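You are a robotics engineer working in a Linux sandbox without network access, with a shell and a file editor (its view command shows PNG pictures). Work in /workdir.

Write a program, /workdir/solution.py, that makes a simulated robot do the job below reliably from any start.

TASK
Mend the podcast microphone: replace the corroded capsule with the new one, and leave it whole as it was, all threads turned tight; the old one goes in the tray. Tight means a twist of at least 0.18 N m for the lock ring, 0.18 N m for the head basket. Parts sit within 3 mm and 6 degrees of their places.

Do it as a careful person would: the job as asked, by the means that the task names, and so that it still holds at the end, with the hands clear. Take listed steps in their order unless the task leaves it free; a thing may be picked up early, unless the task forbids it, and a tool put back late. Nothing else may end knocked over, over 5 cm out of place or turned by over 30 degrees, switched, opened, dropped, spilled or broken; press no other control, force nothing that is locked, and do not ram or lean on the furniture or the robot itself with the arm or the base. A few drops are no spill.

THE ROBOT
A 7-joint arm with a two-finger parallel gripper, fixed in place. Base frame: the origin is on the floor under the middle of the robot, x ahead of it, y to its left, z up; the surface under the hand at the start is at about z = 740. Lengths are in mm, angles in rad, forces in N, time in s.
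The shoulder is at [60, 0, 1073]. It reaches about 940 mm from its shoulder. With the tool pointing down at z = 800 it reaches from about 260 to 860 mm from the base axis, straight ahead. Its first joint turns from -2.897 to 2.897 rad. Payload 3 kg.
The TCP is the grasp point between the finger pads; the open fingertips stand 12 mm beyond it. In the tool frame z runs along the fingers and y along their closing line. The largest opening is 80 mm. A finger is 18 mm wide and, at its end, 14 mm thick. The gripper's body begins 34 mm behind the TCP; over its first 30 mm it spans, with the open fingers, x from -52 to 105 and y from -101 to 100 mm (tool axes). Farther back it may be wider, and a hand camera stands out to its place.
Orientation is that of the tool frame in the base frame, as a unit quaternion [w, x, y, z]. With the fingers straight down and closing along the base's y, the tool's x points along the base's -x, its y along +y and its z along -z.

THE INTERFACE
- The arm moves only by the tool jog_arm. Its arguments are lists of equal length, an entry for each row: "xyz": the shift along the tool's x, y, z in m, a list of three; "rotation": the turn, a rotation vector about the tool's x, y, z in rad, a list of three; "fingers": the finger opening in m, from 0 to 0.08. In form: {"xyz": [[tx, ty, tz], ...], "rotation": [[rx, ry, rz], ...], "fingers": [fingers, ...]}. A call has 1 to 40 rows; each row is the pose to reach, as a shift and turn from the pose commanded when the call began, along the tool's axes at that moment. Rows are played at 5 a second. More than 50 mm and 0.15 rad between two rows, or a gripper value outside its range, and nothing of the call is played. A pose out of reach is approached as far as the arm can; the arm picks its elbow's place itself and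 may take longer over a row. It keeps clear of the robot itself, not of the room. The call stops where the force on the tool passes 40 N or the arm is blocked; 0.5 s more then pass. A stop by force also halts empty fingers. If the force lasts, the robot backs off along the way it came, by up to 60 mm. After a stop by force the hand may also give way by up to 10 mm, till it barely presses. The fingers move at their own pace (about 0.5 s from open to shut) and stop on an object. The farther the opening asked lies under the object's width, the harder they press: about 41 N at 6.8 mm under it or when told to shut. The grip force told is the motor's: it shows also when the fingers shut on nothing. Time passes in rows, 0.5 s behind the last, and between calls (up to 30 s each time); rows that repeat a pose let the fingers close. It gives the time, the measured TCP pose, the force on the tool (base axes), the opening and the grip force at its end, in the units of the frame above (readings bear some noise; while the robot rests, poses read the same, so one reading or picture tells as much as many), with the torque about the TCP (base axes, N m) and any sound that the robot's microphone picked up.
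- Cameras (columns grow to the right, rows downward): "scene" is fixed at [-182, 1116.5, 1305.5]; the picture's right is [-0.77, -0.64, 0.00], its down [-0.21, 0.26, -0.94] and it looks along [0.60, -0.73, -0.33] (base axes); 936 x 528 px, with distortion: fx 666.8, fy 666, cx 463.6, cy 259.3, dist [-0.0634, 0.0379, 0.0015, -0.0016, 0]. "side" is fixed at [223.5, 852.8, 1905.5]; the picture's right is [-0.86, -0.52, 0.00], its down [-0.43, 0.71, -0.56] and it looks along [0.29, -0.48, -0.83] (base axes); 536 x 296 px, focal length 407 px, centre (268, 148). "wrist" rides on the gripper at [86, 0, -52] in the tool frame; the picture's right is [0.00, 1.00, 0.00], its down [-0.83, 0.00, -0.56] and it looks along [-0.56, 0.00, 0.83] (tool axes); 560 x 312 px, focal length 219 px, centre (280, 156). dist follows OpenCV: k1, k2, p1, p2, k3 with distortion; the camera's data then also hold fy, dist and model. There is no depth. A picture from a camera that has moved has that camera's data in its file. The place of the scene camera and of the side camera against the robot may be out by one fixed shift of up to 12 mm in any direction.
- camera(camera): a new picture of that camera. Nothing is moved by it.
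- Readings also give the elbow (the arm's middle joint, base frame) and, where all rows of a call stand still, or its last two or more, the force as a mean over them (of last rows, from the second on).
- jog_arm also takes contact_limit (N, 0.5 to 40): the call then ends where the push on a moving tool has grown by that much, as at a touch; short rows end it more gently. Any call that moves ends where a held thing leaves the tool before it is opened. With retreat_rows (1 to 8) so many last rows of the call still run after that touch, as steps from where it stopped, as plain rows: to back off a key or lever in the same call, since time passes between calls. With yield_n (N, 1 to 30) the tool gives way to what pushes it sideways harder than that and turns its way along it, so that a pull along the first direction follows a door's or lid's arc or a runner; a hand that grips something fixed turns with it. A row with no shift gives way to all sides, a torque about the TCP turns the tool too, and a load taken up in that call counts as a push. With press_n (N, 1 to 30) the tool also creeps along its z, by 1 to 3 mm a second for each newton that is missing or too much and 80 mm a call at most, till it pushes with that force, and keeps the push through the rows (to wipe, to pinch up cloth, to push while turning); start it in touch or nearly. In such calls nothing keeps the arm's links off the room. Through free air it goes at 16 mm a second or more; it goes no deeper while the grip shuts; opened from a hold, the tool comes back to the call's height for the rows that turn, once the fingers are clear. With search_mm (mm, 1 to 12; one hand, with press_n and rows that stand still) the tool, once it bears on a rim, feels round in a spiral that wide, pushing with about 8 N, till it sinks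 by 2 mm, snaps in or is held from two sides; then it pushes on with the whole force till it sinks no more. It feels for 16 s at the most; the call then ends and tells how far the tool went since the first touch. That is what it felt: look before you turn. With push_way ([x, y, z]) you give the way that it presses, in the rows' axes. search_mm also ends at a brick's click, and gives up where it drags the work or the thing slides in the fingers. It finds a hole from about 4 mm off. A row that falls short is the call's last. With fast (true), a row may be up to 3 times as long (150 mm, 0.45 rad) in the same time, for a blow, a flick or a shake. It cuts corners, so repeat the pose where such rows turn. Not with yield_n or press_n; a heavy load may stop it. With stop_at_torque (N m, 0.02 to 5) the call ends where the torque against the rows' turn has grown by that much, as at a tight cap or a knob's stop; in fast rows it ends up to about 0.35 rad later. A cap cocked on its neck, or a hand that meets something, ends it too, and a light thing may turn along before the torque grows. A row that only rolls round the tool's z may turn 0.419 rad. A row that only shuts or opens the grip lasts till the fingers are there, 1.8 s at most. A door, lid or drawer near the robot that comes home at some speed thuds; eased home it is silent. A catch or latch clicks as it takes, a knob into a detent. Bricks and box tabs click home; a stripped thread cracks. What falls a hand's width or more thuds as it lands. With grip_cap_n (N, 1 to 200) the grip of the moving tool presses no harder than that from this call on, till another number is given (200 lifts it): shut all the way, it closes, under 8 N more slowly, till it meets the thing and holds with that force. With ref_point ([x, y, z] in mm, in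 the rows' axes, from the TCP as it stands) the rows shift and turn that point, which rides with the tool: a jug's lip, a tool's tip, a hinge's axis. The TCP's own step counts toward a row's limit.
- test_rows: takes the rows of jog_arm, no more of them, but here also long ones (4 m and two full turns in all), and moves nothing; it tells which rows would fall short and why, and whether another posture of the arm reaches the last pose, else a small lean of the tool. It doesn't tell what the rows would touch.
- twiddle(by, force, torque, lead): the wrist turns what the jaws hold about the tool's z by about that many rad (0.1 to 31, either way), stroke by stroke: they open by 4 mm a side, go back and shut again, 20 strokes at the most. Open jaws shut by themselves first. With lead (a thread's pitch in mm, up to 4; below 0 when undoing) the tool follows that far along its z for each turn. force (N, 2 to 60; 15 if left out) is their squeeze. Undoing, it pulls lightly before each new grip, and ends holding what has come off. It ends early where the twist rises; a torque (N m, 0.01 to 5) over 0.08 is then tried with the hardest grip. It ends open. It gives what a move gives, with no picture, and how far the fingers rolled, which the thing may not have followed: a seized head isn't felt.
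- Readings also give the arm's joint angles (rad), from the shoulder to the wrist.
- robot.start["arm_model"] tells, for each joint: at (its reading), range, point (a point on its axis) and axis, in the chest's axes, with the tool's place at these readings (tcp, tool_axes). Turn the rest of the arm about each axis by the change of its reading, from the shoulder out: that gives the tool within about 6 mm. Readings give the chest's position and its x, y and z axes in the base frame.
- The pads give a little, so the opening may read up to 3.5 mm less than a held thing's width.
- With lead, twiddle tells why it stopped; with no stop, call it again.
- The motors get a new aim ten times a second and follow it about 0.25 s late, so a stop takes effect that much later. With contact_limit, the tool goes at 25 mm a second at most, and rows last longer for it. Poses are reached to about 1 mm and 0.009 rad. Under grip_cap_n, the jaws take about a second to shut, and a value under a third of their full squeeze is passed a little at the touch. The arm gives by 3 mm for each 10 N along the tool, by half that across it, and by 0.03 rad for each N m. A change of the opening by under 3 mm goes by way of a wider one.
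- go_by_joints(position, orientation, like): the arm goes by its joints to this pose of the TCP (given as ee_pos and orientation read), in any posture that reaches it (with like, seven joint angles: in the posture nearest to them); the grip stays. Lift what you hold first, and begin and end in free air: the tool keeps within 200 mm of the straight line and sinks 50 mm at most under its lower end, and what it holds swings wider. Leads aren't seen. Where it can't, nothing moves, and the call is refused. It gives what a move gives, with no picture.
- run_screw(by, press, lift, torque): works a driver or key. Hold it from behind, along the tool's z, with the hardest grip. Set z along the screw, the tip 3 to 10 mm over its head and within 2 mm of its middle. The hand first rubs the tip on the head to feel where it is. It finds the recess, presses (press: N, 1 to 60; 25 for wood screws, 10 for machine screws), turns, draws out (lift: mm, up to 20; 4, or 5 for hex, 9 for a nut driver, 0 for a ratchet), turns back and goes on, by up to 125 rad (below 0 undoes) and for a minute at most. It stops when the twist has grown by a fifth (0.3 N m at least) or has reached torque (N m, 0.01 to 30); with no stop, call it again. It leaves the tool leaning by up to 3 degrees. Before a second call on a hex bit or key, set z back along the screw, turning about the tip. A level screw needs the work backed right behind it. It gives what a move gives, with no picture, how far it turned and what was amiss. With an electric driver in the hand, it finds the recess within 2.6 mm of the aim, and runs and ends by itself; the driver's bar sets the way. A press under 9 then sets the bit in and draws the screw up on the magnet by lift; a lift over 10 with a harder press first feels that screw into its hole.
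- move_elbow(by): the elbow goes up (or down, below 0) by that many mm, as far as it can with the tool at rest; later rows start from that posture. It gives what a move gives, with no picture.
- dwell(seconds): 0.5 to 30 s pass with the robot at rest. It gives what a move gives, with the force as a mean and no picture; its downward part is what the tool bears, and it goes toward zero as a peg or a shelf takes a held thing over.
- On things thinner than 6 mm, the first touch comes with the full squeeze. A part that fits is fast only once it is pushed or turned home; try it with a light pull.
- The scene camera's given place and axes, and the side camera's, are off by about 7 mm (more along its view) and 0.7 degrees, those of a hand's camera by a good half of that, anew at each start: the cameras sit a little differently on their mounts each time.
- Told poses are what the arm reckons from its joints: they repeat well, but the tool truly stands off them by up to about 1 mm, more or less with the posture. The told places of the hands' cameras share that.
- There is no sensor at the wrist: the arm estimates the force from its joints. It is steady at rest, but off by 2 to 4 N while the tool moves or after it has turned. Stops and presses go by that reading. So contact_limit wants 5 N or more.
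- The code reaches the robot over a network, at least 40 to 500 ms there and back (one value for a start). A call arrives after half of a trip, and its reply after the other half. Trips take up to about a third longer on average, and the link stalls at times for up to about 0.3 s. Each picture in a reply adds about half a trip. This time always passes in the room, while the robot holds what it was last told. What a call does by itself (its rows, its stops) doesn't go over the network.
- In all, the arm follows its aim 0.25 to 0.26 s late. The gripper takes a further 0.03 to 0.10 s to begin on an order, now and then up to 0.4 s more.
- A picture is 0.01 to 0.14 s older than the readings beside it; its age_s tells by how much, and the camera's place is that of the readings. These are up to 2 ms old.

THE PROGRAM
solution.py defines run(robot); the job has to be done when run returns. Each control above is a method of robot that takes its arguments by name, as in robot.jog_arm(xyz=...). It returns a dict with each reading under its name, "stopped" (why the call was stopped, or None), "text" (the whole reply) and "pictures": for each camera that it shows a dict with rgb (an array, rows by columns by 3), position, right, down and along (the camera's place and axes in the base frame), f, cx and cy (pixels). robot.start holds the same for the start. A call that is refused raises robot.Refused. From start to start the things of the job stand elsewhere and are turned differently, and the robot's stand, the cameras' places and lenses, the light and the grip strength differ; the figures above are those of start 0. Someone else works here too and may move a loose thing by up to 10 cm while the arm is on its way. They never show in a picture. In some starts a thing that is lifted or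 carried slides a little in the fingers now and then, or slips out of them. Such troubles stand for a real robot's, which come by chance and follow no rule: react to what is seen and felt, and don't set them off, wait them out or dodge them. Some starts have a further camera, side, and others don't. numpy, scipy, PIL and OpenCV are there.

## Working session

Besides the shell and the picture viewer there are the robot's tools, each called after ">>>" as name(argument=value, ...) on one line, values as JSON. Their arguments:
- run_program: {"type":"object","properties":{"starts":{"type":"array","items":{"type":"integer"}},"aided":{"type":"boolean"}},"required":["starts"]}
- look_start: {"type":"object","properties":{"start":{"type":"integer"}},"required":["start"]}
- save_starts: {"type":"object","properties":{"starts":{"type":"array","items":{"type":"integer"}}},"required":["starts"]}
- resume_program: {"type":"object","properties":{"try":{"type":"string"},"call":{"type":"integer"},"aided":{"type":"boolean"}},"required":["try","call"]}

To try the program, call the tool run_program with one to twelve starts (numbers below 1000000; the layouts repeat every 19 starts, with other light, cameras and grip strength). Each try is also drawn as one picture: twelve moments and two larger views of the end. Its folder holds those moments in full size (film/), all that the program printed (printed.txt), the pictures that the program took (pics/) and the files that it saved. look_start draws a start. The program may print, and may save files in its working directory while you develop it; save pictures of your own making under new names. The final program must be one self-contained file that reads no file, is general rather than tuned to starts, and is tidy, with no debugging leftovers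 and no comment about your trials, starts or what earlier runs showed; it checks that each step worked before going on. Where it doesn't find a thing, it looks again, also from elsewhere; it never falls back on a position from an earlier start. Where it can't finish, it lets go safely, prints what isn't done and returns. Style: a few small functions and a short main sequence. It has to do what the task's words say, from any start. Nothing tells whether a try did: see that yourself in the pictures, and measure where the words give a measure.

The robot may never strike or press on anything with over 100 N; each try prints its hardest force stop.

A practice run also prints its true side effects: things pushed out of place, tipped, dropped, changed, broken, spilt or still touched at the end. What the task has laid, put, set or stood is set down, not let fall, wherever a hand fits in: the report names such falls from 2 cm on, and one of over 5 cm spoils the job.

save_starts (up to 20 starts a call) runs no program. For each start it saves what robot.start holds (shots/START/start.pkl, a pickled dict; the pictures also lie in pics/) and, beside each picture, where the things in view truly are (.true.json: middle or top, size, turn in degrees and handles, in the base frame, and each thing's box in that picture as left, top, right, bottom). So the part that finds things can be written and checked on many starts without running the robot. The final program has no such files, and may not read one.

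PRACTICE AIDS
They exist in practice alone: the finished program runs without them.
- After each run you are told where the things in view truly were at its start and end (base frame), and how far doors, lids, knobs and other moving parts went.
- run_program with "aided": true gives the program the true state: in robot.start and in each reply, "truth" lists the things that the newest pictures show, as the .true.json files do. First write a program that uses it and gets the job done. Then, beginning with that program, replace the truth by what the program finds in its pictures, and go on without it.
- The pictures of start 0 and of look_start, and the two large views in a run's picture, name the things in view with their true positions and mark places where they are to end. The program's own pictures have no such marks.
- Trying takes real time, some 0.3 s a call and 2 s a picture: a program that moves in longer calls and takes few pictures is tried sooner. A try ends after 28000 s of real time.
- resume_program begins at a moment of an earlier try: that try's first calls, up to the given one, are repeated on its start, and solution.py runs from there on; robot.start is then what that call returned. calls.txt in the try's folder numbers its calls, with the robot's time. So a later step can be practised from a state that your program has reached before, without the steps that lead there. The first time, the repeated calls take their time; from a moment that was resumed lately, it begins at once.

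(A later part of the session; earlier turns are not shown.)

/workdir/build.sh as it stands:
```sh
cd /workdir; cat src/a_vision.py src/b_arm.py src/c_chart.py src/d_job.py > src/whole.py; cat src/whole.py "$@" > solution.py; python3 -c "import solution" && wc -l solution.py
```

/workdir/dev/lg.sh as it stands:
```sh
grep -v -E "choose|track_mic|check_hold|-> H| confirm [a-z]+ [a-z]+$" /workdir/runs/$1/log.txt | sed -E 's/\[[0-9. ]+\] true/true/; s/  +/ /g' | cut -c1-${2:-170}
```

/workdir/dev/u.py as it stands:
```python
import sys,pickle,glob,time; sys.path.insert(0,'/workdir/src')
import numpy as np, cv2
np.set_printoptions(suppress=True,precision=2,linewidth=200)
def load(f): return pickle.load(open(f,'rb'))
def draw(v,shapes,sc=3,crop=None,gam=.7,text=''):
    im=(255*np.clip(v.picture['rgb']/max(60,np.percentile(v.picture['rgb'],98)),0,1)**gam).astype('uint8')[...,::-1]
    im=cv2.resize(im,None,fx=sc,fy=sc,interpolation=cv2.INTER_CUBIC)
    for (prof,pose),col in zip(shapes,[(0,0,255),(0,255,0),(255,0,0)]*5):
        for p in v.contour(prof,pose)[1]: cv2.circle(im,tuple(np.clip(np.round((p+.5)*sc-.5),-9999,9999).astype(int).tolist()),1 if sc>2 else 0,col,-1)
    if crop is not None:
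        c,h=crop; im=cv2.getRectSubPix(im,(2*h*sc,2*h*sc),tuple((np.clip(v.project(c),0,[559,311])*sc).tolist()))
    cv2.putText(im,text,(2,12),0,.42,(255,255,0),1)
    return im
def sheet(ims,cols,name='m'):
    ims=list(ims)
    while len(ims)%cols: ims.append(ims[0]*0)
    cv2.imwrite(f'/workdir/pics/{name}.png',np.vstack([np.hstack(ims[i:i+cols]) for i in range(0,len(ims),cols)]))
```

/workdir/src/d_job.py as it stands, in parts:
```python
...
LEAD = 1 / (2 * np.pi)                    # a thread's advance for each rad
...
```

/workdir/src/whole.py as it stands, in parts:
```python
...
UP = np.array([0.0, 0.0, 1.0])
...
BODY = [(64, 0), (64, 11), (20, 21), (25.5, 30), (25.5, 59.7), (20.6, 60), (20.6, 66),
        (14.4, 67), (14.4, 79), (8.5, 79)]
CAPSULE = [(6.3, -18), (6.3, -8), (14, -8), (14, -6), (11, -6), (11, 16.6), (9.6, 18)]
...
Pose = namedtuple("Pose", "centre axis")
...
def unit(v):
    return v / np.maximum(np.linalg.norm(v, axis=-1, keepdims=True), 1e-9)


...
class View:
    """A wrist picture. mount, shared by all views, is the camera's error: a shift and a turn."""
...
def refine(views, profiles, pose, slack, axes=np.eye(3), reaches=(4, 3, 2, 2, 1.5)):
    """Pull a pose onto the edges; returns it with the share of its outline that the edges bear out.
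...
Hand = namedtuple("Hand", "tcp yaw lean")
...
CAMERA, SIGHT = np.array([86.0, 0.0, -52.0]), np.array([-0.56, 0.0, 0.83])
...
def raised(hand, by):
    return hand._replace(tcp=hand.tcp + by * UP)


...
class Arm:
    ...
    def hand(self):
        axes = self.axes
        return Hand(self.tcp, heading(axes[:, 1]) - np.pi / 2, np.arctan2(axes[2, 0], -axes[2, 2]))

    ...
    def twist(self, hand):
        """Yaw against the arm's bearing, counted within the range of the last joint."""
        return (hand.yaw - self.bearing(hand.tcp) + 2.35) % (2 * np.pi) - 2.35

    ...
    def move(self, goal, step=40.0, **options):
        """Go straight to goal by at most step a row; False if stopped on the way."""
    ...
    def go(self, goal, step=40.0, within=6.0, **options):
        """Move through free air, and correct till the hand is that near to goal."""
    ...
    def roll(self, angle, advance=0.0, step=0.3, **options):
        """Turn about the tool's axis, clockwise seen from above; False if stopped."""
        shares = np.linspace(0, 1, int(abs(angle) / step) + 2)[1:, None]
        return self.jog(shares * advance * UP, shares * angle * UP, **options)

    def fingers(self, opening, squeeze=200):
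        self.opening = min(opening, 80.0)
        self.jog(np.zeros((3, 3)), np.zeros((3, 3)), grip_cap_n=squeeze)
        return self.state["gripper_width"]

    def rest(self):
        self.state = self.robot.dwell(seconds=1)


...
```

```bash
cd /workdir; sh dev/lg.sh 016_start8 200| tail -22; ls runs/016_start8 | tail -14; grep -l "insert" runs/01[45]*/log.txt; grep -A14 "pick new" runs/016_start14/log.txt | cut -c1-160 | head -40
```

```text
 569.9 lower [652.1 387.8 767.7] 6 -1.70
 576.0 move 10 H([656.5 382.4 769.3] tw-1.49 l0.16) F [-0.1, 2.7, 2.2] Tz 0.19 w 20.6 30.5 row 7: the force on the tool changed by 
 -> -0.03 ([652.0, 388.0, 767.0], 98)
 576.0 let_go new capsule
 579.3 approach new capsule 0.00
 REC confirm p50 new capsule P([651.3 389. 767.7] [ 0.59 -0.79 -0.13]) sup 0.62 true ([652.0, 389.0, 767.0], 97)
 593.1 pick new capsule H([656.4 382.3 770.9] tw1.71 l-0.50)
 593.1 take_hold new capsule H([656.4 382.3 770.9] tw1.71 l-0.50)
 600.9 fingers 3 H([656.4 382. 771. ] tw1.70 l-0.50) F [1.7, -0.8, -0.2] Tz -0.01 w 21.0 30.1 
 in hand P([-6. -0. 7.1] [ 0.93 0. -0.36])
 603.2 insert
 603.2 offer [529.7 309.9 841.5] 24.00
 in hand P([-11.1 -0.1 11.6] [ 0.94 0. -0.33])
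 mic [522.05 318.99 754.55] 0.27 ([530.0, 310.0, 793.0], 0) 
 617.9 lower [522. 319. 841.5] 12.00
 624.4 move 16 H([526.7 313.3 860.5] tw-1.51 l1.22) F [-1.5, -0.7, 1.2] Tz -0.05 w 20.6 30.0 row 10: the force on the tool changed b 
 -> 4.57 ([523.0, 318.0, 851.0], 3)
 624.4 offer [522. 319. 841.5] 24.00
 in hand P([-11.9 -0.1 11.2] [ 0.94 0. -0.33])
 625.8 find_microphone .
setback: the microphone wasn't where it had been
not done: fit the new capsule, fit the lock ring, fit the foam insert, fit the head basket
p043_offer.pkl
p044_confirm.pkl
p045_offer.pkl
p046_confirm.pkl
p047_offer.pkl
p048_confirm.pkl
p049_offer.pkl
p050_confirm.pkl
p051_offer.pkl
p052_offer.pkl
p053_find_microphone.pkl
pics
printed.txt
solution.py
 337.3 pick new capsule H([540.7 563.3 782.2] tw-0.10 l0.00)
 337.3 take_hold new capsule H([540.7 563.3 782.2] tw-0.10 l0.00)
 343.6    fingers 3 H([541.  563.2 782.5] tw-0.10 l0.00) F [1.8, -0.1, 2.6] Tz 0.1 w 21.1 32.9   
       in hand P([ 0.1  0.  10.3] [ 0. -0. -1.])
 345.8 insert
 345.8 offer [529.4 210.6 841.2] 24.00
 345.8 choose .
       -> H([529.6 210.6 851.5] tw-0.10 l0.00) 
 354.3 check_hold .
       REC check_hold p33 new capsule P([529.4 211.  866.1] [ 0. -0.  1.]) sup 0.58 [0.58 0.58] true ([530.0, 211.0, 865.0], 1)
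       in hand P([0.3 0.2 9.9] [ 0. -0. -1.])
 354.3 track_microphone .
       mic [529.62 210.56 754.16] 0.64 ([530.0, 210.0, 793.0], 0) 
 354.3 lower [529.6 210.6 841.2] 12.00
 358.9    move 16 H([530.1 210.5 851.7] tw-0.10 l0.00) F [0.1, -0.8, 0.6] Tz -0.03 w 21.1 32.9 row 12: the force on the tool changed b  
```

```bash
cd /workdir; cat > dev/t8.py <<'E'
from u import *
from whole import *
ims=[]
for f in ['p050_confirm','p051_offer','p052_offer','p049_offer']:
    r=load(f'/workdir/runs/016_start8/{f}.pkl'); v=View(r['pictures']['wrist'],r['mount'])
    m=np.array(r['T']['podcast microphone']['centre'],float); m[2]=754
    print(r['T']['new capsule'], r['last']['ee_pos'], r['last']['joint angles'])
    ims.append(draw(v,[([np.array(BODY,float)],Pose(m,UP))],2,text=f))
sheet(ims,2)
E
cd dev; python3 t8.py
```

```text
{'name': 'new capsule', 'centre': [652.0, 389.0, 767.0], 'size': [28.0, 28.0, 36.0], 'yaw': -138.0, 'tilt': 97, 'foot_top_z': [745.0, 788.0]} [657.3, 381.9, 815.3] [-2.208, -1.065, 2.426, 1.314, 1.154, 1.354, -2.334]
{'name': 'new capsule', 'centre': [528.0, 311.0, 864.0], 'size': [28.0, 28.0, 36.0], 'yaw': 4.0, 'tilt': 3, 'foot_top_z': [845.0, 882.0]} [532.5, 305.8, 873.0] [-2.147, -0.927, 2.241, 1.813, 1.508, 1.976, 0.473]
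{'name': 'new capsule', 'centre': [522.0, 318.0, 871.0], 'size': [28.0, 28.0, 36.0], 'yaw': 6.0, 'tilt': 4, 'foot_top_z': [851.0, 890.0]} [525.9, 313.2, 879.9] [-2.14, -0.92, 2.244, 1.808, 1.501, 2.0, 0.476]
{'name': 'new capsule', 'centre': [653.0, 387.0, 793.0], 'size': [28.0, 28.0, 36.0], 'yaw': -138.0, 'tilt': 98, 'foot_top_z': [771.0, 814.0]} [657.4, 381.6, 795.0] [-1.869, -1.29, 2.035, 1.407, 1.325, 1.278, 0.881]
```

View /workdir/pics/m.png

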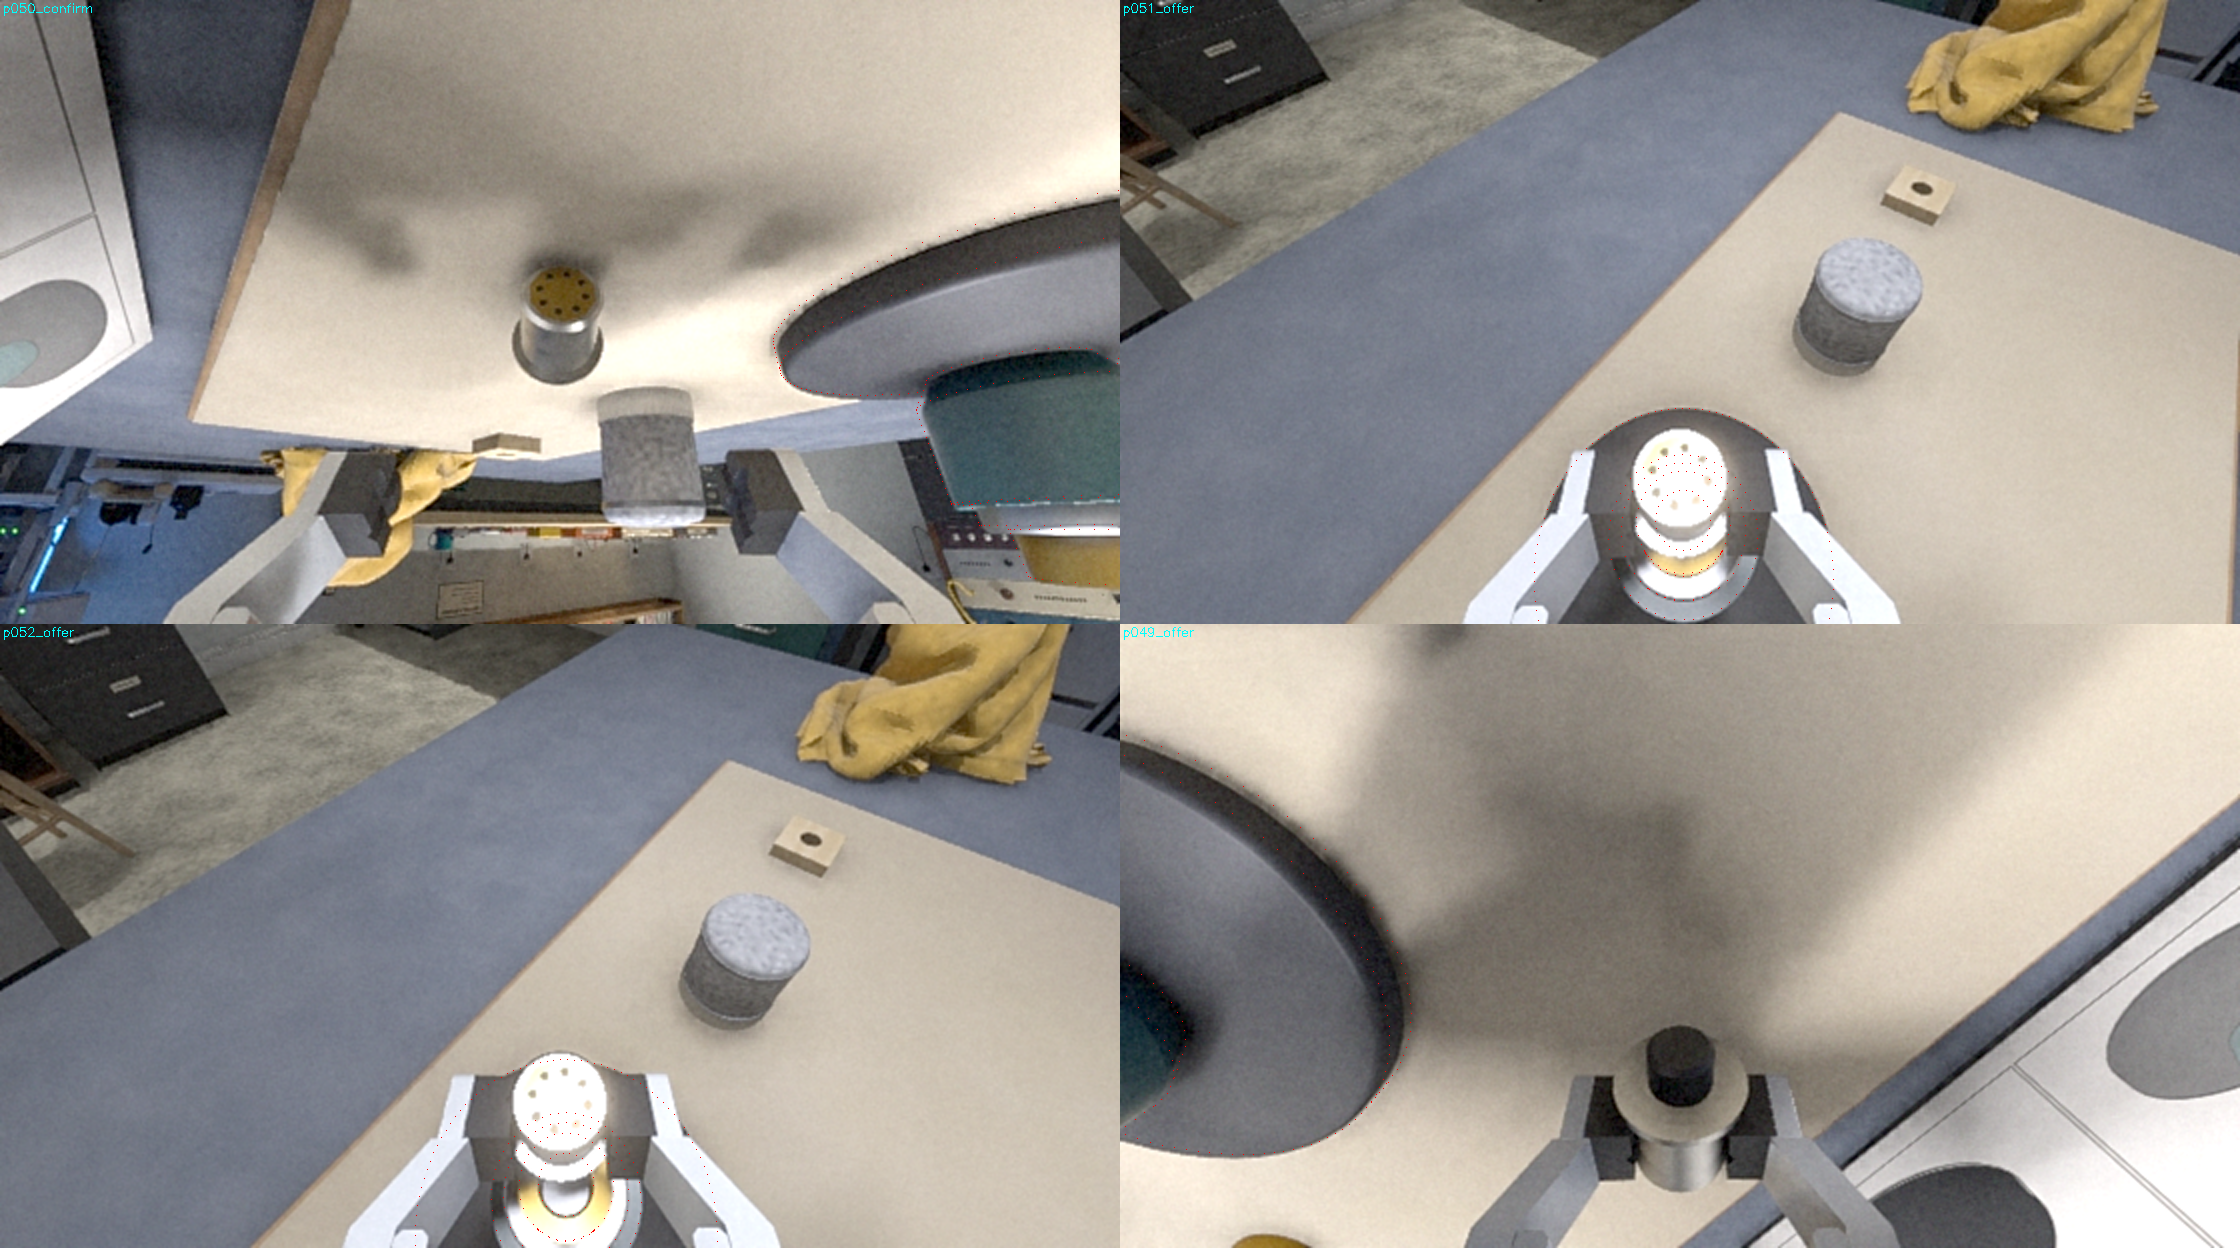

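```bash
cd /workdir; sh dev/lg.sh 016_start13 150| awk '/unscrew head/{f=1} f' | head -44
cat > dev/t9.py <<'E'
from u import *
from whole import *
for f in ['p051_offer','p052_offer','p049_offer']:
    r=load(f'/workdir/runs/016_start8/{f}.pkl'); v=View(r['pictures']['wrist'],r['mount'])
    tcp=np.array(r['last']['ee_pos']); A=Rotation.from_quat(np.roll(r['last']['orientation'],-1)).as_matrix()
    print('true',(np.array(r['T']['new capsule']['centre'])-tcp)@A,'prior',r['in_hand'])
    c,a=r['in_hand']
    for d in (-6,-3,0,3,6):
      for sl in ([3,.5,3,0,0,0],[3,.5,3,0,.4,0]):
        p,s=refine([v],[np.array(CAPSULE,float)],Pose(tcp+A@(c+d*unit(c-CAMERA)),A@a),sl,A); print(d,(p.centre-tcp)@A,p.axis@A,round(s,2))
E
cd dev; python3 t9.py
```

```text
 104.5 unscrew head basket
 111.3 roll 17 H([544.3 488.4 862. ] tw3.30 l0.00) F [-0.6, -3.8, -2.9] Tz -0.3 w 49.3 30.7 
 113.3 move 13 H([544.4 488.3 862. ] tw3.29 l0.00) F [-0.8, 1.0, -1.6] Tz 0.01 w 49.3 30.1 row 6: the force on the tool changed by 
 118.2 roll 13 H([544. 488.3 862.7] tw-1.70 l-0.00) F [0.9, 2.5, 5.2] Tz 0.27 w 64.3 0.1 
 123.2 fingers 3 H([543.8 488.4 862. ] tw-1.70 l-0.00) F [0.6, 2.0, 4.8] Tz 0.16 w 49.4 29.1 
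 127.7 roll 17 H([544.4 488.5 863. ] tw3.31 l0.00) F [-2.5, -1.0, -4.8] Tz -0.17 w 49.3 29.4 
 129.8 move 13 H([544.4 488.5 863. ] tw3.31 l0.00) F [0.0, -0.9, 0.0] Tz 0.06 w 49.3 29.4 row 7: the force on the tool changed by 
 134.8 roll 13 H([544.1 488.9 863.5] tw-1.70 l0.01) F [3.2, 1.3, 5.9] Tz 0.38 w 64.3 0.0 
 139.8 fingers 3 H([544.5 487.7 863.3] tw-1.70 l0.01) F [-0.3, 0.5, 7.0] Tz 0.24 w 49.0 28.7 
 145.2 roll 17 H([544.1 487.9 864.1] tw3.31 l0.00) F [-1.7, -3.0, -4.7] Tz -0.33 w 48.8 29.1 
 147.4 move 13 H([544.1 487.9 864.1] tw3.30 l0.00) F [-0.3, -0.8, -1.7] Tz -0.05 w 48.8 29.3 row 8: the force on the tool changed by 
 152.2 roll 13 H([544.6 488.7 864.6] tw-1.71 l0.01) F [2.2, 2.2, 3.6] Tz 0.26 w 64.8 0.1 
 157.2 fingers 3 H([543.8 488.6 864.3] tw-1.70 l0.00) F [1.7, 2.6, 2.4] Tz 0.43 w 49.7 29.8 
 163.3 roll 17 H([544.6 489. 865.5] tw3.30 l-0.01) F [-1.8, -1.0, -3.3] Tz -0.46 w 49.6 29.2 
 169.3 move 8 H([544.5 488.7 902.7] tw3.30 l-0.01) F [1.0, 0.8, -1.1] Tz 0.01 w 0.0 26.4 row 8: the held thing left the tool; th 
setback: it slipped out of the fingers
 171.0 approach head basket -1.70
 171.0 search head basket
 171.0 survey
 197.9 inspect head basket [544.4 488.3 850.2]
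 REC inspect p27 head basket P([544.1 488.7 849.4] [ 0.01 -0.01 1. ]) sup 0.64 true ([545.0, 488.0, 849.0], 0)
 mic [544.82 488.15 754.23] 0.59 ([545.0, 488.0, 793.0], 0) 
 REC confirm p28 head basket P([544.8 488.1 849.7] [0. 0. 1.]) sup 0.57 true ([545.0, 488.0, 849.0], 0)
 232.4 pick head basket H([544.8 488.1 863.7] tw-1.50 l0.00)
 232.4 take_hold head basket H([544.8 488.1 863.7] tw-1.50 l0.00)
 240.9 fingers 3 H([544.6 488. 863.9] tw-1.50 l-0.00) F [-0.6, 0.2, 0.8] Tz 0.01 w 49.7 30.5 
 240.9 unscrew head basket
 243.3 roll 1 H([544.6 487.7 864.2] tw-1.71 l-0.00) F [-0.1, 0.0, 0.1] Tz 0.09 w 64.7 0.2 
 248.3 fingers 3 H([544.4 488.2 864.2] tw-1.70 l0.00) F [0.7, -0.5, 0.2] Tz -0.04 w 48.5 29.9 
 !!MOVED podcast microphone [545.0, 488.0, 793.0] [546.0, 487.0, 793.0] -45.0 -36.0
 249.6 roll 17 H([545. 487.7 864.4] tw-1.29 l0.01) F [0.0, 0.4, 0.2] Tz -0.11 w 49.0 31.9 row 3: the torque grew by the amount as 
 251.5 move 13 H([545. 487.7 864.4] tw-1.29 l0.01) F [-0.5, 0.3, -0.1] Tz 0.04 w 49.0 31.6 row 6: the force on the tool changed by 
 253.9 roll 2 H([544.6 487.9 864.6] tw-1.70 l0.00) F [-0.5, -0.6, 1.8] Tz 0.1 w 64.9 0.0 
 259.0 fingers 3 H([544.7 488.5 864.1] tw-1.70 l0.00) F [-0.3, 1.5, 1.3] Tz -0.06 w 48.3 30.1 
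 !!MOVED podcast microphone [546.0, 487.0, 793.0] [543.0, 488.0, 793.0] -36.0 -21.0
 260.9 roll 17 H([545.6 488.3 864. ] tw-0.67 l-0.00) F [3.8, 0.1, -2.9] Tz -0.06 w 49.5 34.1 row 5: the torque grew by the amount as 
 263.6 move 13 H([545.5 488.3 864. ] tw-0.66 l-0.00) F [1.8, 0.3, -0.1] Tz 0.01 w 49.5 34.4 row 10: the force on the tool changed b 
 266.3 roll 3 H([544.1 488.4 864.3] tw-1.71 l-0.00) F [2.4, 0.6, 3.3] Tz 0.09 w 64.5 0.1 
 269.1 fingers 3 H([544.6 487. 864.3] tw-1.69 l0.00) F [-2.3, -2.2, 2.3] Tz 0.06 w 49.6 29.0 
 !!MOVED podcast microphone [543.0, 488.0, 793.0] [544.0, 488.0, 793.0] -21.0 -13.0
 270.8 roll 17 H([545.6 487.7 864. ] tw-0.98 l0.00) F [-0.7, -0.2, 0.7] Tz -0.14 w 49.6 35.7 row 3: the torque grew by the amount as 
 in hand P([-0.1 0. 14.2] [-0. 0. -1.])
 276.3 set_down
 276.3 offer [429.4 575.8 786.2] 25 0
true [-5.97 -0.41  9.62] prior (array([-5.97, -0.  ,  7.07]), array([ 0.93,  0.  , -0.36]))
-6 [-0.77  0.02  2.53] [ 0.93  0.   -0.36] 0.36
-6 [-1.43  0.01  2.77] [ 0.96  0.   -0.27] 0.46
-3 [-3.49 -0.04  5.44] [ 0.93  0.   -0.36] 0.27
-3 [-3.16  0.01  3.56] [ 0.97 -0.   -0.26] 0.48
0 [-6.7   0.25  9.41] [ 0.93  0.   -0.36] 0.46
0 [-6.51  0.08  8.86] [ 0.91  0.   -0.41] 0.61
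3 [-8.37  0.27 10.27] [ 0.93  0.   -0.36] 0.46
3 [-7.92  0.08  9.58] [ 0.91  0.   -0.41] 0.62
6 [-11.05   0.02  11.72] [ 0.93  0.   -0.36] 0.47
6 [-9.33  0.08 10.3 ] [ 0.91  0.   -0.4 ] 0.58
true [-6.32  0.    8.8 ] prior (array([-11.13,  -0.07,  11.64]), array([ 0.94,  0.  , -0.33]))
-6 [-8.32 -0.01  9.35] [ 0.94  0.   -0.33] 0.5
-6 [-8.14  0.01  9.27] [ 0.94  0.   -0.34] 0.5
-3 [-10.77  -0.06  10.59] [ 0.94  0.   -0.33] 0.49
-3 [-10.97  -0.07  10.69] [ 0.94  0.   -0.33] 0.5
0 [-12.69  -0.13  11.61] [ 0.94  0.   -0.33] 0.55
0 [-12.72  -0.13  11.55] [ 0.94  0.   -0.33] 0.55
3 [-13.44  -0.15  12.07] [ 0.94  0.   -0.33] 0.56
3 [-13.58  -0.14  12.04] [ 0.95  0.   -0.33] 0.56
6 [-14.86  -0.14  12.79] [ 0.94  0.   -0.33] 0.53
6 [-14.97  -0.15  12.72] [ 0.95  0.   -0.32] 0.54
true [ 6.56 -0.23  3.07] prior (array([ 7.23, -0.  ,  2.97]), array([-1.  ,  0.  , -0.03]))
-6 [ 9.32 -0.2   1.03] [-1.   -0.   -0.03] 0.36
-6 [ 8.88 -0.27  1.42] [-1.   -0.   -0.01] 0.4
-3 [ 7.77 -0.21  1.88] [-1.   -0.   -0.03] 0.4
-3 [ 7.89 -0.31  1.93] [-1.    0.   -0.01] 0.42
0 [ 6.7  -0.18  2.51] [-1.   -0.   -0.03] 0.4
0 [ 7.09 -0.3   2.36] [-1.   -0.   -0.01] 0.44
3 [ 5.86 -0.13  3.02] [-1.   -0.   -0.03] 0.42
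3 [ 6.04 -0.23  2.95] [-1.   -0.   -0.02] 0.41
6 [4.56 0.04 3.78] [-1.   -0.   -0.03] 0.38
6 [ 5.19 -0.07  3.43] [-1.   -0.   -0.03] 0.4
```

```bash
cd /workdir; for d in runs/01[3-6]_*; do echo $d $(grep -E "fingers 3 .* w 3[5-8]\.[0-9] [2-6][0-9]" $d/log.txt | head -1 | sed -E 's/.* w/w/') ; done; sh dev/lg.sh 016_start17 140 | awk '/screw_down lock/{f=1} f' | grep -v fingers | head -30; grep -n -E " (24[0-9]|23[0-9])\.[0-9]" runs/016_start13/calls.txt | cut -c1-120 | head -20
```

```text
runs/013_start0
runs/014_start14
runs/015_start13
runs/015_start14
runs/015_start16
runs/015_start17
runs/015_start21
runs/015_start24
runs/015_start3
runs/015_start8
runs/016_start13 w 36.7 37.7
runs/016_start14 w 36.3 33.2
runs/016_start16 w 36.0 43.7
runs/016_start17 w 36.9 28.9
runs/016_start3 w 37.1 28.2
runs/016_start4 w 37.2 37.7
runs/016_start6 w 37.1 36.1
runs/016_start8 w 37.1 30.3
 459.2 screw_down lock ring
 460.7 move 8 H([679.5 209.4 845.1] tw3.30 l0.00) F [0.2, -0.1, 0.4] Tz 0.05 w 36.5 29.4 row 4: the force on the tool changed by 
 465.0 roll 17 H([680. 209.4 844.8] tw-1.70 l0.00) F [-4.9, -0.5, 1.0] Tz -0.65 w 36.5 28.5 
 469.6 roll 13 H([679. 210.1 844.4] tw3.31 l0.01) F [0.8, -0.5, -0.7] Tz 0.0 w 52.4 0.0 
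 475.8 move 8 H([680.1 209.8 844.5] tw3.30 l0.00) F [-0.1, 0.0, 0.3] Tz 0.02 w 37.2 29.5 row 5: the force on the tool changed by 
 480.2 roll 17 H([680. 210. 844.1] tw-1.70 l-0.00) F [-4.6, -0.8, 0.9] Tz -0.35 w 37.2 29.2 
 484.9 roll 13 H([680.2 209.4 843.8] tw3.31 l0.00) F [0.8, 0.8, -0.2] Tz -0.08 w 52.1 0.1 
 491.3 move 8 H([680.2 209.5 843.9] tw3.30 l0.00) F [0.4, -0.8, 0.0] Tz -0.01 w 36.1 29.2 row 5: the force on the tool changed by 
 495.4 roll 17 H([680.1 209.9 843.5] tw-1.70 l-0.00) F [-4.2, -1.8, 0.5] Tz -0.48 w 36.1 29.3 
 500.1 roll 13 H([679.7 209.9 842.7] tw3.31 l0.01) F [0.8, -0.5, -0.2] Tz -0.03 w 52.1 0.1 
 511.9 roll 39 H([679.9 209.9 843.3] tw1.00 l0.01) F [-0.5, -1.3, -1.4] Tz -0.17 w 37.2 29.3 
 518.3 roll 39 H([679.8 210. 843.2] tw-0.37 l-0.00) F [-2.6, 1.4, 0.2] Tz -0.24 w 37.2 29.2 row 24: the torque grew by the amount a 
 521.1 roll 11 H([679.8 210. 843.2] tw-0.48 l-0.00) F [0.2, -0.5, -0.6] Tz 0.11 w 37.2 29.3 row 8: the torque grew by the amount as 
 -> True 
 521.1 let_go lock ring
 524.1 approach lock ring 3.30
 mic [679.68 209.57 755.13] 0.60 ([679.0, 210.0, 793.0], 0) 
 REC confirm p38 lock ring P([679.7 209.6 834.7] [0. 0. 1.]) sup 0.52 true ([679.0, 210.0, 833.0], 0)
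 535.5 approach foam insert 0.00
 REC confirm p39 foam insert P([705.8 353. 769.1] [0. 0. 1.]) sup 0.71 true ([705.0, 352.0, 768.0], 0)
 546.2 pick foam insert H([705.8 353. 783.1] tw-0.10 l0.00)
 546.2 take_hold foam insert H([705.8 353. 783.1] tw-0.10 l0.00)
 in hand P([ 0.2 -0. 14.3] [-0. 0. -1.])
 555.9 insert
 555.9 offer [679.7 209.6 854.1] 33.95
 in hand P([ 0.1 0.1 13.3] [-0. -0. -1.])
 mic [679.99 209.83 755.13] 0.62 ([679.0, 210.0, 793.0], 0) 
 562.0 lower [680. 209.8 854.1] 21.95
 570.9 move 24 H([679.8 209.7 867.6] tw-0.10 l0.00) F [-0.9, -0.7, 0.5] Tz 0.0 w 35.0 12.8 row 22: the force on the tool changed b 
 -> 0.22 ([678.0, 209.0, 853.0], 0)
100:100 230.0 s jog_arm
101:101 231.1 s jog_arm
102:102 232.4 s jog_arm
103:103 232.6 s camera
104:104 234.3 s jog_arm
105:105 235.4 s jog_arm
106:106 237.9 s jog_arm
107:107 239.0 s jog_arm
108:108 240.9 s jog_arm
109:109 242.4 s jog_arm
110:110 243.3 s jog_arm
111:111 244.4 s jog_arm
112:112 245.5 s jog_arm
113:113 246.6 s jog_arm
114:114 248.3 s jog_arm
115:115 249.6 s jog_armgrep: runs/014_start14/log.txt: No such file or directory
```

```bash
cd /workdir; grep -E " (50[0-9]|51[0-9]|52[0-2])\.[0-9]" runs/016_start17/calls.txt | cut -c1-120 | head -20
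cat > dev/e1.py <<'E'

def run(robot):
    robot.start.setdefault('arm_model',{'point':[[60,0,0]]})
    a=Arm(robot); a.opening=0
    def p(t): s=a.state; print(t,'%.1f'%s['time_s'],a.tcp,'tw %.2f'%a.twist(a.hand),s['contact_force'],s['ft_torque'][2],s['gripper_width'],s['finger_force'],(s['stopped'] or '')[11:40])
    for k in range(9):
        a.roll(0.5,0.5*LEAD,0.06); p('roll')
        if k%2: a.rest(); p(' rest')
        a.fingers(46); p(' open')
        a.fingers(0); p(' shut')
E
sh build.sh dev/e1.py
```

```text
274 500.1 s jog_arm
275 501.1 s jog_arm
276 502.1 s jog_arm
277 503.5 s jog_arm
278 511.9 s jog_arm
279 518.3 s jog_arm
280 521.1 s jog_arm
281 522.3 s jog_arm
844 solution.py
```

>>> resume_program(try="016_start17", call=277, aided=true)

```text
start 17: the program ran to its end; ended at 558 s after 31 calls; force stops 0; side effects: dm ring is still touched; picture: runs/017_start17/film.png
truly, at the start (base frame, mm): new capsule middle [735.0, 577.0, 772.0], turned 38.0 degrees; head basket middle [680.0, 210.0, 846.0], turned -90.0 degrees; tray top [680.0, -80.0, 758.0], turned -90.0 degrees
truly, at the end (base frame, mm): new capsule middle [679.0, 210.0, 841.0], turned -87.0 degrees; foam insert middle [705.0, 352.0, 768.0], turned -80.0 degrees; lock ring middle [679.0, 210.0, 833.0], turned 134.0 degrees; head basket middle [780.0, 106.0, 786.0], turned 128.0 degrees; corroded capsule middle [679.0, -82.0, 776.0], turned -104.0 degrees; tray top [680.0, -80.0, 758.0], turned -90.0 degrees; podcast microphone middle [679.0, 210.0, 793.0], turned -90.0 degrees; beige kit board middle [730.0, 210.0, 753.0], turned -90.0 degrees; red scrap tray middle [680.0, -80.0, 765.0], turned -90.0 degrees; microphone leaflet middle [1001.0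, 267.0, 873.0], turned -88.0 degrees
roll 505.9 [680.  209.9 843.6] tw 2.81 [0.5, 0.5, 0.7] 0.05 37.2 28.9 
 open 507.2 [679.9 209.9 843.6] tw 2.81 [0.3, 0.2, 0.5] 0.04 46.4 0.0 
 shut 508.6 [680.  209.9 843.6] tw 2.81 [0.4, 0.3, 0.4] 0.03 37.2 28.8 
roll 511.0 [680.  209.9 843.5] tw 2.30 [0.2, -0.2, -0.5] -0.07 37.2 29.2 
 rest 512.6 [680.  209.9 843.5] tw 2.30 [0.3, 0.2, -0.5] -0.08 37.2 28.8 
 open 514.0 [680.  209.9 843.6] tw 2.30 [0.2, 0.1, -0.6] -0.05 46.4 0.1 
 shut 515.5 [680.  209.9 843.6] tw 2.30 [0.2, 0.1, -0.6] -0.05 37.2 29.3 
roll 517.9 [679.9 209.9 843.6] tw 1.80 [-0.2, 1.1, 0.0] 0.26 37.2 28.7 
 open 519.3 [679.9 209.9 843.6] tw 1.80 [-0.2, 0.9, -0.1] 0.24 46.4 0.0 
 shut 520.7 [679.9 209.9 843.6] tw 1.80 [-0.2, 1.1, -0.1] 0.23 37.2 28.5 
roll 523.2 [679.9 209.9 843.5] tw 1.30 [-0.6, 0.1, -0.7] 0.03 37.2 28.7 
 rest 524.8 [679.9 209.9 843.5] tw 1.30 [-0.7, 0.1, -0.7] 0.02 37.2 29.0 
 open 526.2 [679.9 209.9 843.6] tw 1.30 [-0.7, 0.4, -0.8] -0.01 46.4 0.1 
 shut 527.6 [679.9 209.9 843.5] tw 1.30 [-0.6, 0.2, -0.9] -0.03 37.2 28.3 
roll 530.1 [679.9 210.  843.5] tw 0.80 [-0.1, 0.0, -0.4] -0.06 37.2 29.1 
 open 531.5 [679.9 210.  843.5] tw 0.80 [-0.1, -0.1, -0.2] -0.04 46.4 0.1 
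 shut 533.3 [679.9 210.  843.5] tw 0.80 [0.0, 0.0, -0.1] -0.04 37.2 28.8 
roll 535.8 [679.8 210.  843.5] tw 0.30 [-0.2, 0.2, -0.8] -0.01 37.2 29.3 
 rest 537.4 [679.8 210.  843.5] tw 0.30 [-0.1, 0.1, -0.9] -0.02 37.2 29.3 
 open 538.8 [679.8 210.  843.5] tw 0.30 [-0.3, 0.2, -0.8] -0.01 46.4 0.0 
 shut 540.3 [679.8 210.  843.5] tw 0.30 [-0.2, 0.1, -0.8] 0.01 37.2 28.5 
roll 542.7 [679.8 210.1 843.4] tw -0.19 [-2.6, -0.2, -1.1] -0.12 37.2 29.2 
 open 544.1 [679.8 210.1 843.5] tw -0.20 [-2.1, 0.4, -1.9] -0.23 46.4 0.1 
 shut 545.6 [679.8 210.1 843.4] tw -0.20 [-2.1, 0.3, -1.9] -0.22 37.2 28.8 
roll 548.0 [679.7 210.2 843.4] tw -0.69 [-3.0, 0.4, -1.2] -0.09 37.2 28.8 
 rest 549.6 [679.7 210.2 843.4] tw -0.69 [-2.9, 0.1, -1.4] -0.13 37.2 28.8 
 open 551.0 [679.7 210.1 843.4] tw -0.70 [-3.1, 0.2, -1.5] -0.34 46.0 0.1 
 shut 552.5 [679.7 210.1 843.4] tw -0.70 [-3.0, 0.3, -1.4] -0.34 37.2 28.9 
roll 554.9 [680.2 209.7 843.4] tw -1.19 [-2.9, 1.5, -1.0] -0.04 37.2 29.2 
 open 556.3 [680.2 209.7 843.5] tw -1.20 [-2.9, 1.3, -0.8] -0.41 46.4 0.1 
 shut 557.8 [680.2 209.7 843.4] tw -1.20 [-2.8, 1.3, -0.7] -0.41 37.2 28.9
```

```bash
cd /workdir; python3 - <<'E'
import pickle,glob
for d in ['016_start17','016_start4','016_start6','016_start14','016_start13']:
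    fs=sorted(glob.glob(f'runs/{d}/p0*.pkl'))
    a=pickle.load(open(fs[7],'rb'))['T']; b=pickle.load(open(fs[-1],'rb'))['T']
    r0=None
    for f in fs[18:30]:
        T=pickle.load(open(f,'rb'))['T']
        if 'lock ring' in T and T['lock ring']['centre'][2]==833: r0=T['lock ring']['yaw']-T['podcast microphone']['yaw']; break
    print(d,'ring0',r0,'ring end',b['lock ring']['yaw']-b['podcast microphone']['yaw'],'basket0',a['head basket']['yaw']-a['podcast microphone']['yaw'],'end',b['head basket']['yaw']-b['podcast microphone']['yaw'])
print(b['lock ring'],b['head basket'])
E
cat > dev/e1.py <<'E'

def run(robot):
    robot.start.setdefault('arm_model',{'point':[[60,0,0]]})
    a=Arm(robot); a.opening=0
    def p(t):
        s=a.state; T=s.get('truth',[]); T=T.get('things',T) if isinstance(T,dict) else T
        print(t,'%.1f'%s['time_s'],'tw %.2f'%a.twist(a.hand),s['ft_torque'][2],(s['stopped'] or '')[11:40],[x['yaw'] for x in T if x['name'] in('lock ring','podcast microphone')])
    a.roll(3.0,3*LEAD,0.1); p('roll')
    for k in range(10):
        a.roll(0.2,0.2*LEAD,0.04); p('roll')
        a.fingers(46); p(' open')
        a.fingers(0)
E
sh build.sh dev/e1.py
```

```text
016_start17 ring0 0.0 ring end 228.0 basket0 0.0 end 227.0
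016_start4 ring0 0.0 ring end 213.0 basket0 0.0 end 227.0
016_start6 ring0 0.0 ring end 223.0 basket0 0.0 end 238.0
016_start14 ring0 0.0 ring end 222.0 basket0 0.0 end 229.0
016_start13 ring0 0.0 ring end -128.0 basket0 0.0 end 124.0
{'name': 'lock ring', 'centre': [544.0, 488.0, 833.0], 'size': [38.0, 38.0, 12.0], 'yaw': -141.0, 'tilt': 0, 'foot_top_z': [827.0, 839.0]} {'name': 'head basket', 'centre': [544.0, 489.0, 846.0], 'size': [52.0, 52.0, 64.0], 'yaw': 111.0, 'tilt': 0, 'foot_top_z': [814.0, 878.0]}
846 solution.py
```

>>> resume_program(try="016_start17", call=277, aided=true)

```text
start 17: the program ran to its end; ended at 557 s after 31 calls; force stops 0; side effects: dm ring is still touched; picture: runs/018_start17/film.png
truly, at the start (base frame, mm): new capsule middle [735.0, 577.0, 772.0], turned 38.0 degrees; head basket middle [680.0, 210.0, 846.0], turned -90.0 degrees; tray top [680.0, -80.0, 758.0], turned -90.0 degrees
truly, at the end (base frame, mm): new capsule middle [679.0, 210.0, 841.0], turned -87.0 degrees; foam insert middle [705.0, 352.0, 768.0], turned -80.0 degrees; lock ring middle [679.0, 210.0, 833.0], turned 134.0 degrees; head basket middle [780.0, 106.0, 786.0], turned 128.0 degrees; corroded capsule middle [679.0, -82.0, 776.0], turned -104.0 degrees; tray top [680.0, -80.0, 758.0], turned -90.0 degrees; podcast microphone middle [679.0, 210.0, 793.0], turned -90.0 degrees; beige kit board middle [730.0, 210.0, 753.0], turned -90.0 degrees; red scrap tray middle [680.0, -80.0, 765.0], turned -90.0 degrees; microphone leaflet middle [1001.0, 267.0, 873.0], turned -88.0 degrees
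roll 510.3 tw 0.30 -0.2  [-177.0, -90.0]
roll 512.1 tw 0.11 -0.25  [172.0, -90.0]
 open 513.4 tw 0.10 -0.24  [172.0, -90.0]
roll 516.6 tw -0.10 -0.23  [161.0, -90.0]
 open 518.1 tw -0.10 -0.19  [161.0, -90.0]
roll 521.4 tw -0.29 -0.01  [149.0, -90.0]
 open 522.8 tw -0.29 -0.17  [149.0, -90.0]
roll 526.1 tw -0.49 -0.06  [138.0, -90.0]
 open 527.5 tw -0.50 -0.34  [138.0, -90.0]
roll 530.8 tw -0.69 -0.04  [134.0, -90.0]
 open 532.0 tw -0.70 -0.21  [134.0, -90.0]
roll 535.7 tw -0.88 0.43  [134.0, -90.0]
 open 537.1 tw -0.90 -0.29  [134.0, -90.0]
roll 540.3 tw -1.09 0.14  [134.0, -90.0]
 open 541.8 tw -1.10 -0.24  [134.0, -90.0]
roll 545.0 tw -1.30 -0.22  [134.0, -90.0]
 open 546.3 tw -1.30 -0.31  [134.0, -90.0]
roll 549.5 tw -1.49 0.12  [134.0, -90.0]
 open 550.9 tw -1.49 -0.49  [134.0, -90.0]
roll 554.2 tw -1.69 -0.19  [134.0, -90.0]
 open 555.4 tw -1.70 -0.43  [134.0, -90.0]
```

```bash
cd /workdir; cat > dev/e1.py <<'E'

def run(robot):
    robot.start.setdefault('arm_model',{'point':[[60,0,0]]})
    a=Arm(robot); a.opening=0
    def p(t):
        s=a.state; T=s.get('truth',[]); T=T.get('things',T) if isinstance(T,dict) else T
        print(t,'%.1f'%s['time_s'],a.tcp,'tw %.2f'%a.twist(a.hand),s['contact_force'],s['ft_torque'][2],(s['stopped'] or '')[11:40],[(x['centre'][2],x['yaw']) for x in T if x['name'] in('head basket','podcast microphone')])
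    p('start')
    a.move(raised(a.hand,1.0),0.6); p('pre')
    for k in range(3):
        a.roll(-0.6,-0.6*LEAD,0.3,stop_at_torque=0.6); p('roll')
    a.move(raised(a.hand,7),0.6,contact_limit=7); p('pull')
E
sh build.sh dev/e1.py
```

```text
846 solution.py
```

>>> resume_program(try="016_start13", call=108, aided=true)

```text
start 13: the program ran to its end; ended at 249 s after 5 calls; force stops 0; side effects: dm basket is still touched; picture: runs/019_start13/film.png
truly, at the start (base frame, mm): new capsule middle [252.0, 699.0, 772.0], turned -9.0 degrees; head basket middle [545.0, 488.0, 846.0], turned -45.0 degrees; tray top [750.0, 283.0, 758.0], turned -45.0 degrees
truly, at the end (base frame, mm): new capsule middle [252.0, 699.0, 772.0], turned -9.0 degrees; head basket middle [545.0, 488.0, 856.0], turned 82.0 degrees; tray top [750.0, 283.0, 758.0], turned -45.0 degrees; podcast microphone middle [544.0, 488.0, 793.0], turned -43.0 degrees; beige kit board middle [580.0, 523.0, 753.0], turned -45.0 degrees; red scrap tray middle [750.0, 283.0, 765.0], turned -45.0 degrees; microphone leaflet middle [779.0, 734.0, 873.0], turned -42.0 degrees
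start 240.9 [544.6 487.9 863.9] tw -1.50 [-0.6, 0.2, 0.8] 0.01  [(849.0, 20.0), (793.0, -45.0)]
pre 242.2 [544.6 487.9 863.9] tw -1.50 [-0.3, 0.5, 0.8] -0.02  [(849.0, 20.0), (793.0, -45.0)]
roll 243.3 [544.5 487.8 864.3] tw -1.38 [0.2, -1.4, -0.6] 0.08 row 3: the torque grew by the [(849.0, 13.0), (793.0, -43.0)]
roll 244.6 [544.5 488.1 864.3] tw -0.78 [-1.6, 0.0, -0.3] -0.21  [(849.0, 47.0), (793.0, -43.0)]
roll 245.9 [544.8 488.1 864.3] tw -0.18 [-0.5, -0.3, -0.9] -0.11  [(849.0, 82.0), (793.0, -43.0)]
pull 249.3 [544.9 487.7 870.9] tw -0.18 [1.5, -1.0, -1.0] -0.03  [(856.0, 82.0), (793.0, -43.0)]
```

>>> resume_program(try="016_start13", call=114, aided=true)

```text
start 13: the program ran to its end; ended at 257 s after 5 calls; force stops 0; side effects: dm basket is still touched; picture: runs/020_start13/film.png
truly, at the start (base frame, mm): new capsule middle [252.0, 699.0, 772.0], turned -9.0 degrees; head basket middle [545.0, 488.0, 846.0], turned -45.0 degrees; tray top [750.0, 283.0, 758.0], turned -45.0 degrees
truly, at the end (base frame, mm): new capsule middle [252.0, 699.0, 772.0], turned -9.0 degrees; head basket middle [536.0, 491.0, 856.0], turned 36.0 degrees; tray top [750.0, 283.0, 758.0], turned -45.0 degrees; podcast microphone middle [536.0, 491.0, 793.0], turned -27.0 degrees; beige kit board middle [580.0, 523.0, 753.0], turned -45.0 degrees; red scrap tray middle [750.0, 283.0, 765.0], turned -45.0 degrees; microphone leaflet middle [779.0, 734.0, 873.0], turned -42.0 degrees
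start 248.3 [544.4 488.3 864.3] tw -1.70 [0.7, -0.5, 0.2] -0.04  [(849.0, 20.0), (793.0, -45.0)]
pre 249.6 [544.4 488.3 864.3] tw -1.70 [0.8, -0.7, 0.3] -0.03  [(849.0, 20.0), (793.0, -45.0)]
roll 250.7 [545.8 487.4 864.5] tw -1.57 [1.0, 0.4, 0.5] -0.11 row 3: the torque grew by the [(849.0, 21.0), (793.0, -40.0)]
roll 252.0 [545.1 489.1 864.3] tw -1.26 [-0.5, -1.2, -0.2] 0.12 row 3: the torque grew by the [(849.0, 28.0), (793.0, -33.0)]
roll 253.4 [546.1 490.  864.2] tw -0.88 [-4.1, -0.9, -0.7] -0.12 row 3: the torque grew by the [(849.0, 36.0), (793.0, -27.0)]
pull 256.7 [546.5 489.8 870.9] tw -0.88 [0.1, -0.1, 1.0] -0.22  [(856.0, 36.0), (793.0, -27.0)]
```

```bash
cd /workdir; cat > dev/e1.py <<'E'

def run(robot):
    robot.start.setdefault('arm_model',{'point':[[60,0,0]]})
    a=Arm(robot); a.opening=0; TT={}
    def p(t):
        s=a.state; T=s.get('truth',[]); T=T.get('things',T) if isinstance(T,dict) else T
        TT.update({x['name']:x for x in T}); b,m=TT['head basket'],TT['podcast microphone']
        if t: print(t,a.tcp[2],'tw %.2f'%a.twist(a.hand),s['contact_force'][2],(s['stopped'] or '')[11:18],b['centre'][2],'rel',(b['yaw']-m['yaw'])%360,'mic',m['centre'][:2],m['yaw'])
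    def back():
        p(''); c=TT['podcast microphone']['centre']
        a.move(Hand(np.r_[a.tcp[:2],855],a.hand.yaw,0),1.2,contact_limit=5)
        a.fingers(64,24); a.roll(a.twist(a.hand)+1.7,step=0.4); a.go(Hand(np.r_[c[:2],864],a.hand.yaw,0),within=.4); a.fingers(0,24); p('-- back')
    p('start')
    for rep in range(2):
        a.move(raised(a.hand,7),0.6,contact_limit=7); p('A pull'); back()
    for rep in range(3):
        a.move(raised(a.hand,2.5),0.6); p('C pre')
        a.roll(-2,-2*LEAD,0.3,stop_at_torque=0.6); p('roll')
        a.move(raised(a.hand,7),0.6,contact_limit=7); p('pull'); back()
    for rep in range(3):
        a.roll(2.5,2.5*LEAD,0.3); p('B in')
        a.roll(-4,-4*LEAD-0.7,0.3,stop_at_torque=0.6); p('roll')
        a.move(raised(a.hand,7),0.6,contact_limit=7); p('pull'); back()
        a.fingers(64,24); a.roll(-2.5,step=.4); a.fingers(0,24)
E
python3 - <<'E'
s=open('/workdir/dev/e1.py').read()
s=s.replace("        a.roll(2.5,2.5*LEAD,0.3); p('B in')","        a.fingers(64,24); a.roll(-2.5,step=.4); a.fingers(0,24)\n        a.roll(2.5,2.5*LEAD,0.3); p('B in')")
s=s[:s.rindex("        a.fingers(64,24); a.roll(-2.5")]
open('/workdir/dev/e1.py','w').write(s)
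E
sh build.sh dev/e1.py
```

```text
858 solution.py
```

>>> resume_program(try="016_start13", call=114, aided=true)

```text
start 13: the program ran to its end; ended at 409 s after 82 calls; force stops 0; side effects: dm basket is still touched; picture: runs/021_start13/film.png
truly, at the start (base frame, mm): new capsule middle [252.0, 699.0, 772.0], turned -9.0 degrees; head basket middle [545.0, 488.0, 846.0], turned -45.0 degrees; tray top [750.0, 283.0, 758.0], turned -45.0 degrees
truly, at the end (base frame, mm): new capsule middle [252.0, 699.0, 772.0], turned -9.0 degrees; head basket middle [545.0, 488.0, 849.0], turned -97.0 degrees; tray top [750.0, 283.0, 758.0], turned -45.0 degrees; podcast microphone middle [545.0, 488.0, 793.0], turned -45.0 degrees; beige kit board middle [580.0, 523.0, 753.0], turned -45.0 degrees; red scrap tray middle [750.0, 283.0, 765.0], turned -45.0 degrees; microphone leaflet middle [779.0, 734.0, 873.0], turned -42.0 degrees
start 864.3 tw -1.70 0.2  849.0 rel 65.0 mic [545.0, 488.0] -45.0
A pull 871.1 tw -1.70 -0.1  856.0 rel 65.0 mic [545.0, 488.0] -45.0
-- back 864.7 tw -1.70 0.0  849.0 rel 65.0 mic [545.0, 488.0] -45.0
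A pull 871.7 tw -1.70 0.9  856.0 rel 65.0 mic [545.0, 488.0] -45.0
-- back 864.5 tw -1.70 -0.9  849.0 rel 66.0 mic [545.0, 488.0] -45.0
C pre 867.1 tw -1.70 -2.9  852.0 rel 66.0 mic [545.0, 488.0] -45.0
roll 866.5 tw 0.30 -2.3  851.0 rel 181.0 mic [545.0, 488.0] -45.0
pull 874.6 tw 0.30 -0.6  859.0 rel 181.0 mic [545.0, 488.0] -45.0
-- back 863.8 tw -1.69 3.2  849.0 rel 181.0 mic [545.0, 488.0] -45.0
C pre 866.7 tw -1.69 2.7  852.0 rel 181.0 mic [545.0, 488.0] -45.0
roll 866.9 tw 0.31 -4.2  852.0 rel 296.0 mic [545.0, 488.0] -45.0
pull 874.0 tw 0.31 -0.9  859.0 rel 296.0 mic [545.0, 488.0] -45.0
-- back 864.7 tw -1.70 4.3  849.0 rel 296.0 mic [545.0, 488.0] -45.0
C pre 866.6 tw -1.70 3.2  851.0 rel 296.0 mic [545.0, 488.0] -45.0
roll 867.0 tw 0.30 -4.5  852.0 rel 51.0 mic [545.0, 488.0] -45.0
pull 873.7 tw 0.29 -0.9  858.0 rel 51.0 mic [545.0, 488.0] -45.0
-- back 864.1 tw -1.71 4.1  849.0 rel 51.0 mic [545.0, 488.0] -45.0
B in 863.4 tw -1.71 3.8  849.0 rel 268.0 mic [545.0, 488.0] -45.0
roll 865.2 tw 2.29 -4.6  851.0 rel 137.0 mic [545.0, 488.0] -45.0
pull 871.7 tw 2.29 -0.1  857.0 rel 137.0 mic [545.0, 488.0] -45.0
-- back 864.2 tw -1.70 5.0  849.0 rel 137.0 mic [545.0, 488.0] -45.0
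B in 863.9 tw -1.70 4.4  849.0 rel 354.0 mic [545.0, 488.0] -45.0
roll 864.9 tw 2.30 -5.1  850.0 rel 223.0 mic [545.0, 488.0] -45.0
pull 872.6 tw 2.29 1.4  858.0 rel 223.0 mic [545.0, 488.0] -45.0
-- back 864.0 tw -1.71 3.0  849.0 rel 223.0 mic [545.0, 488.0] -45.0
B in 863.7 tw -1.71 2.3  849.0 rel 79.0 mic [545.0, 488.0] -45.0
roll 864.4 tw 2.29 -4.0  849.0 rel 308.0 mic [545.0, 488.0] -45.0
pull 872.1 tw 2.29 0.6  857.0 rel 308.0 mic [545.0, 488.0] -45.0
-- back 863.5 tw -1.70 5.5  849.0 rel 308.0 mic [545.0, 488.0] -45.0
```

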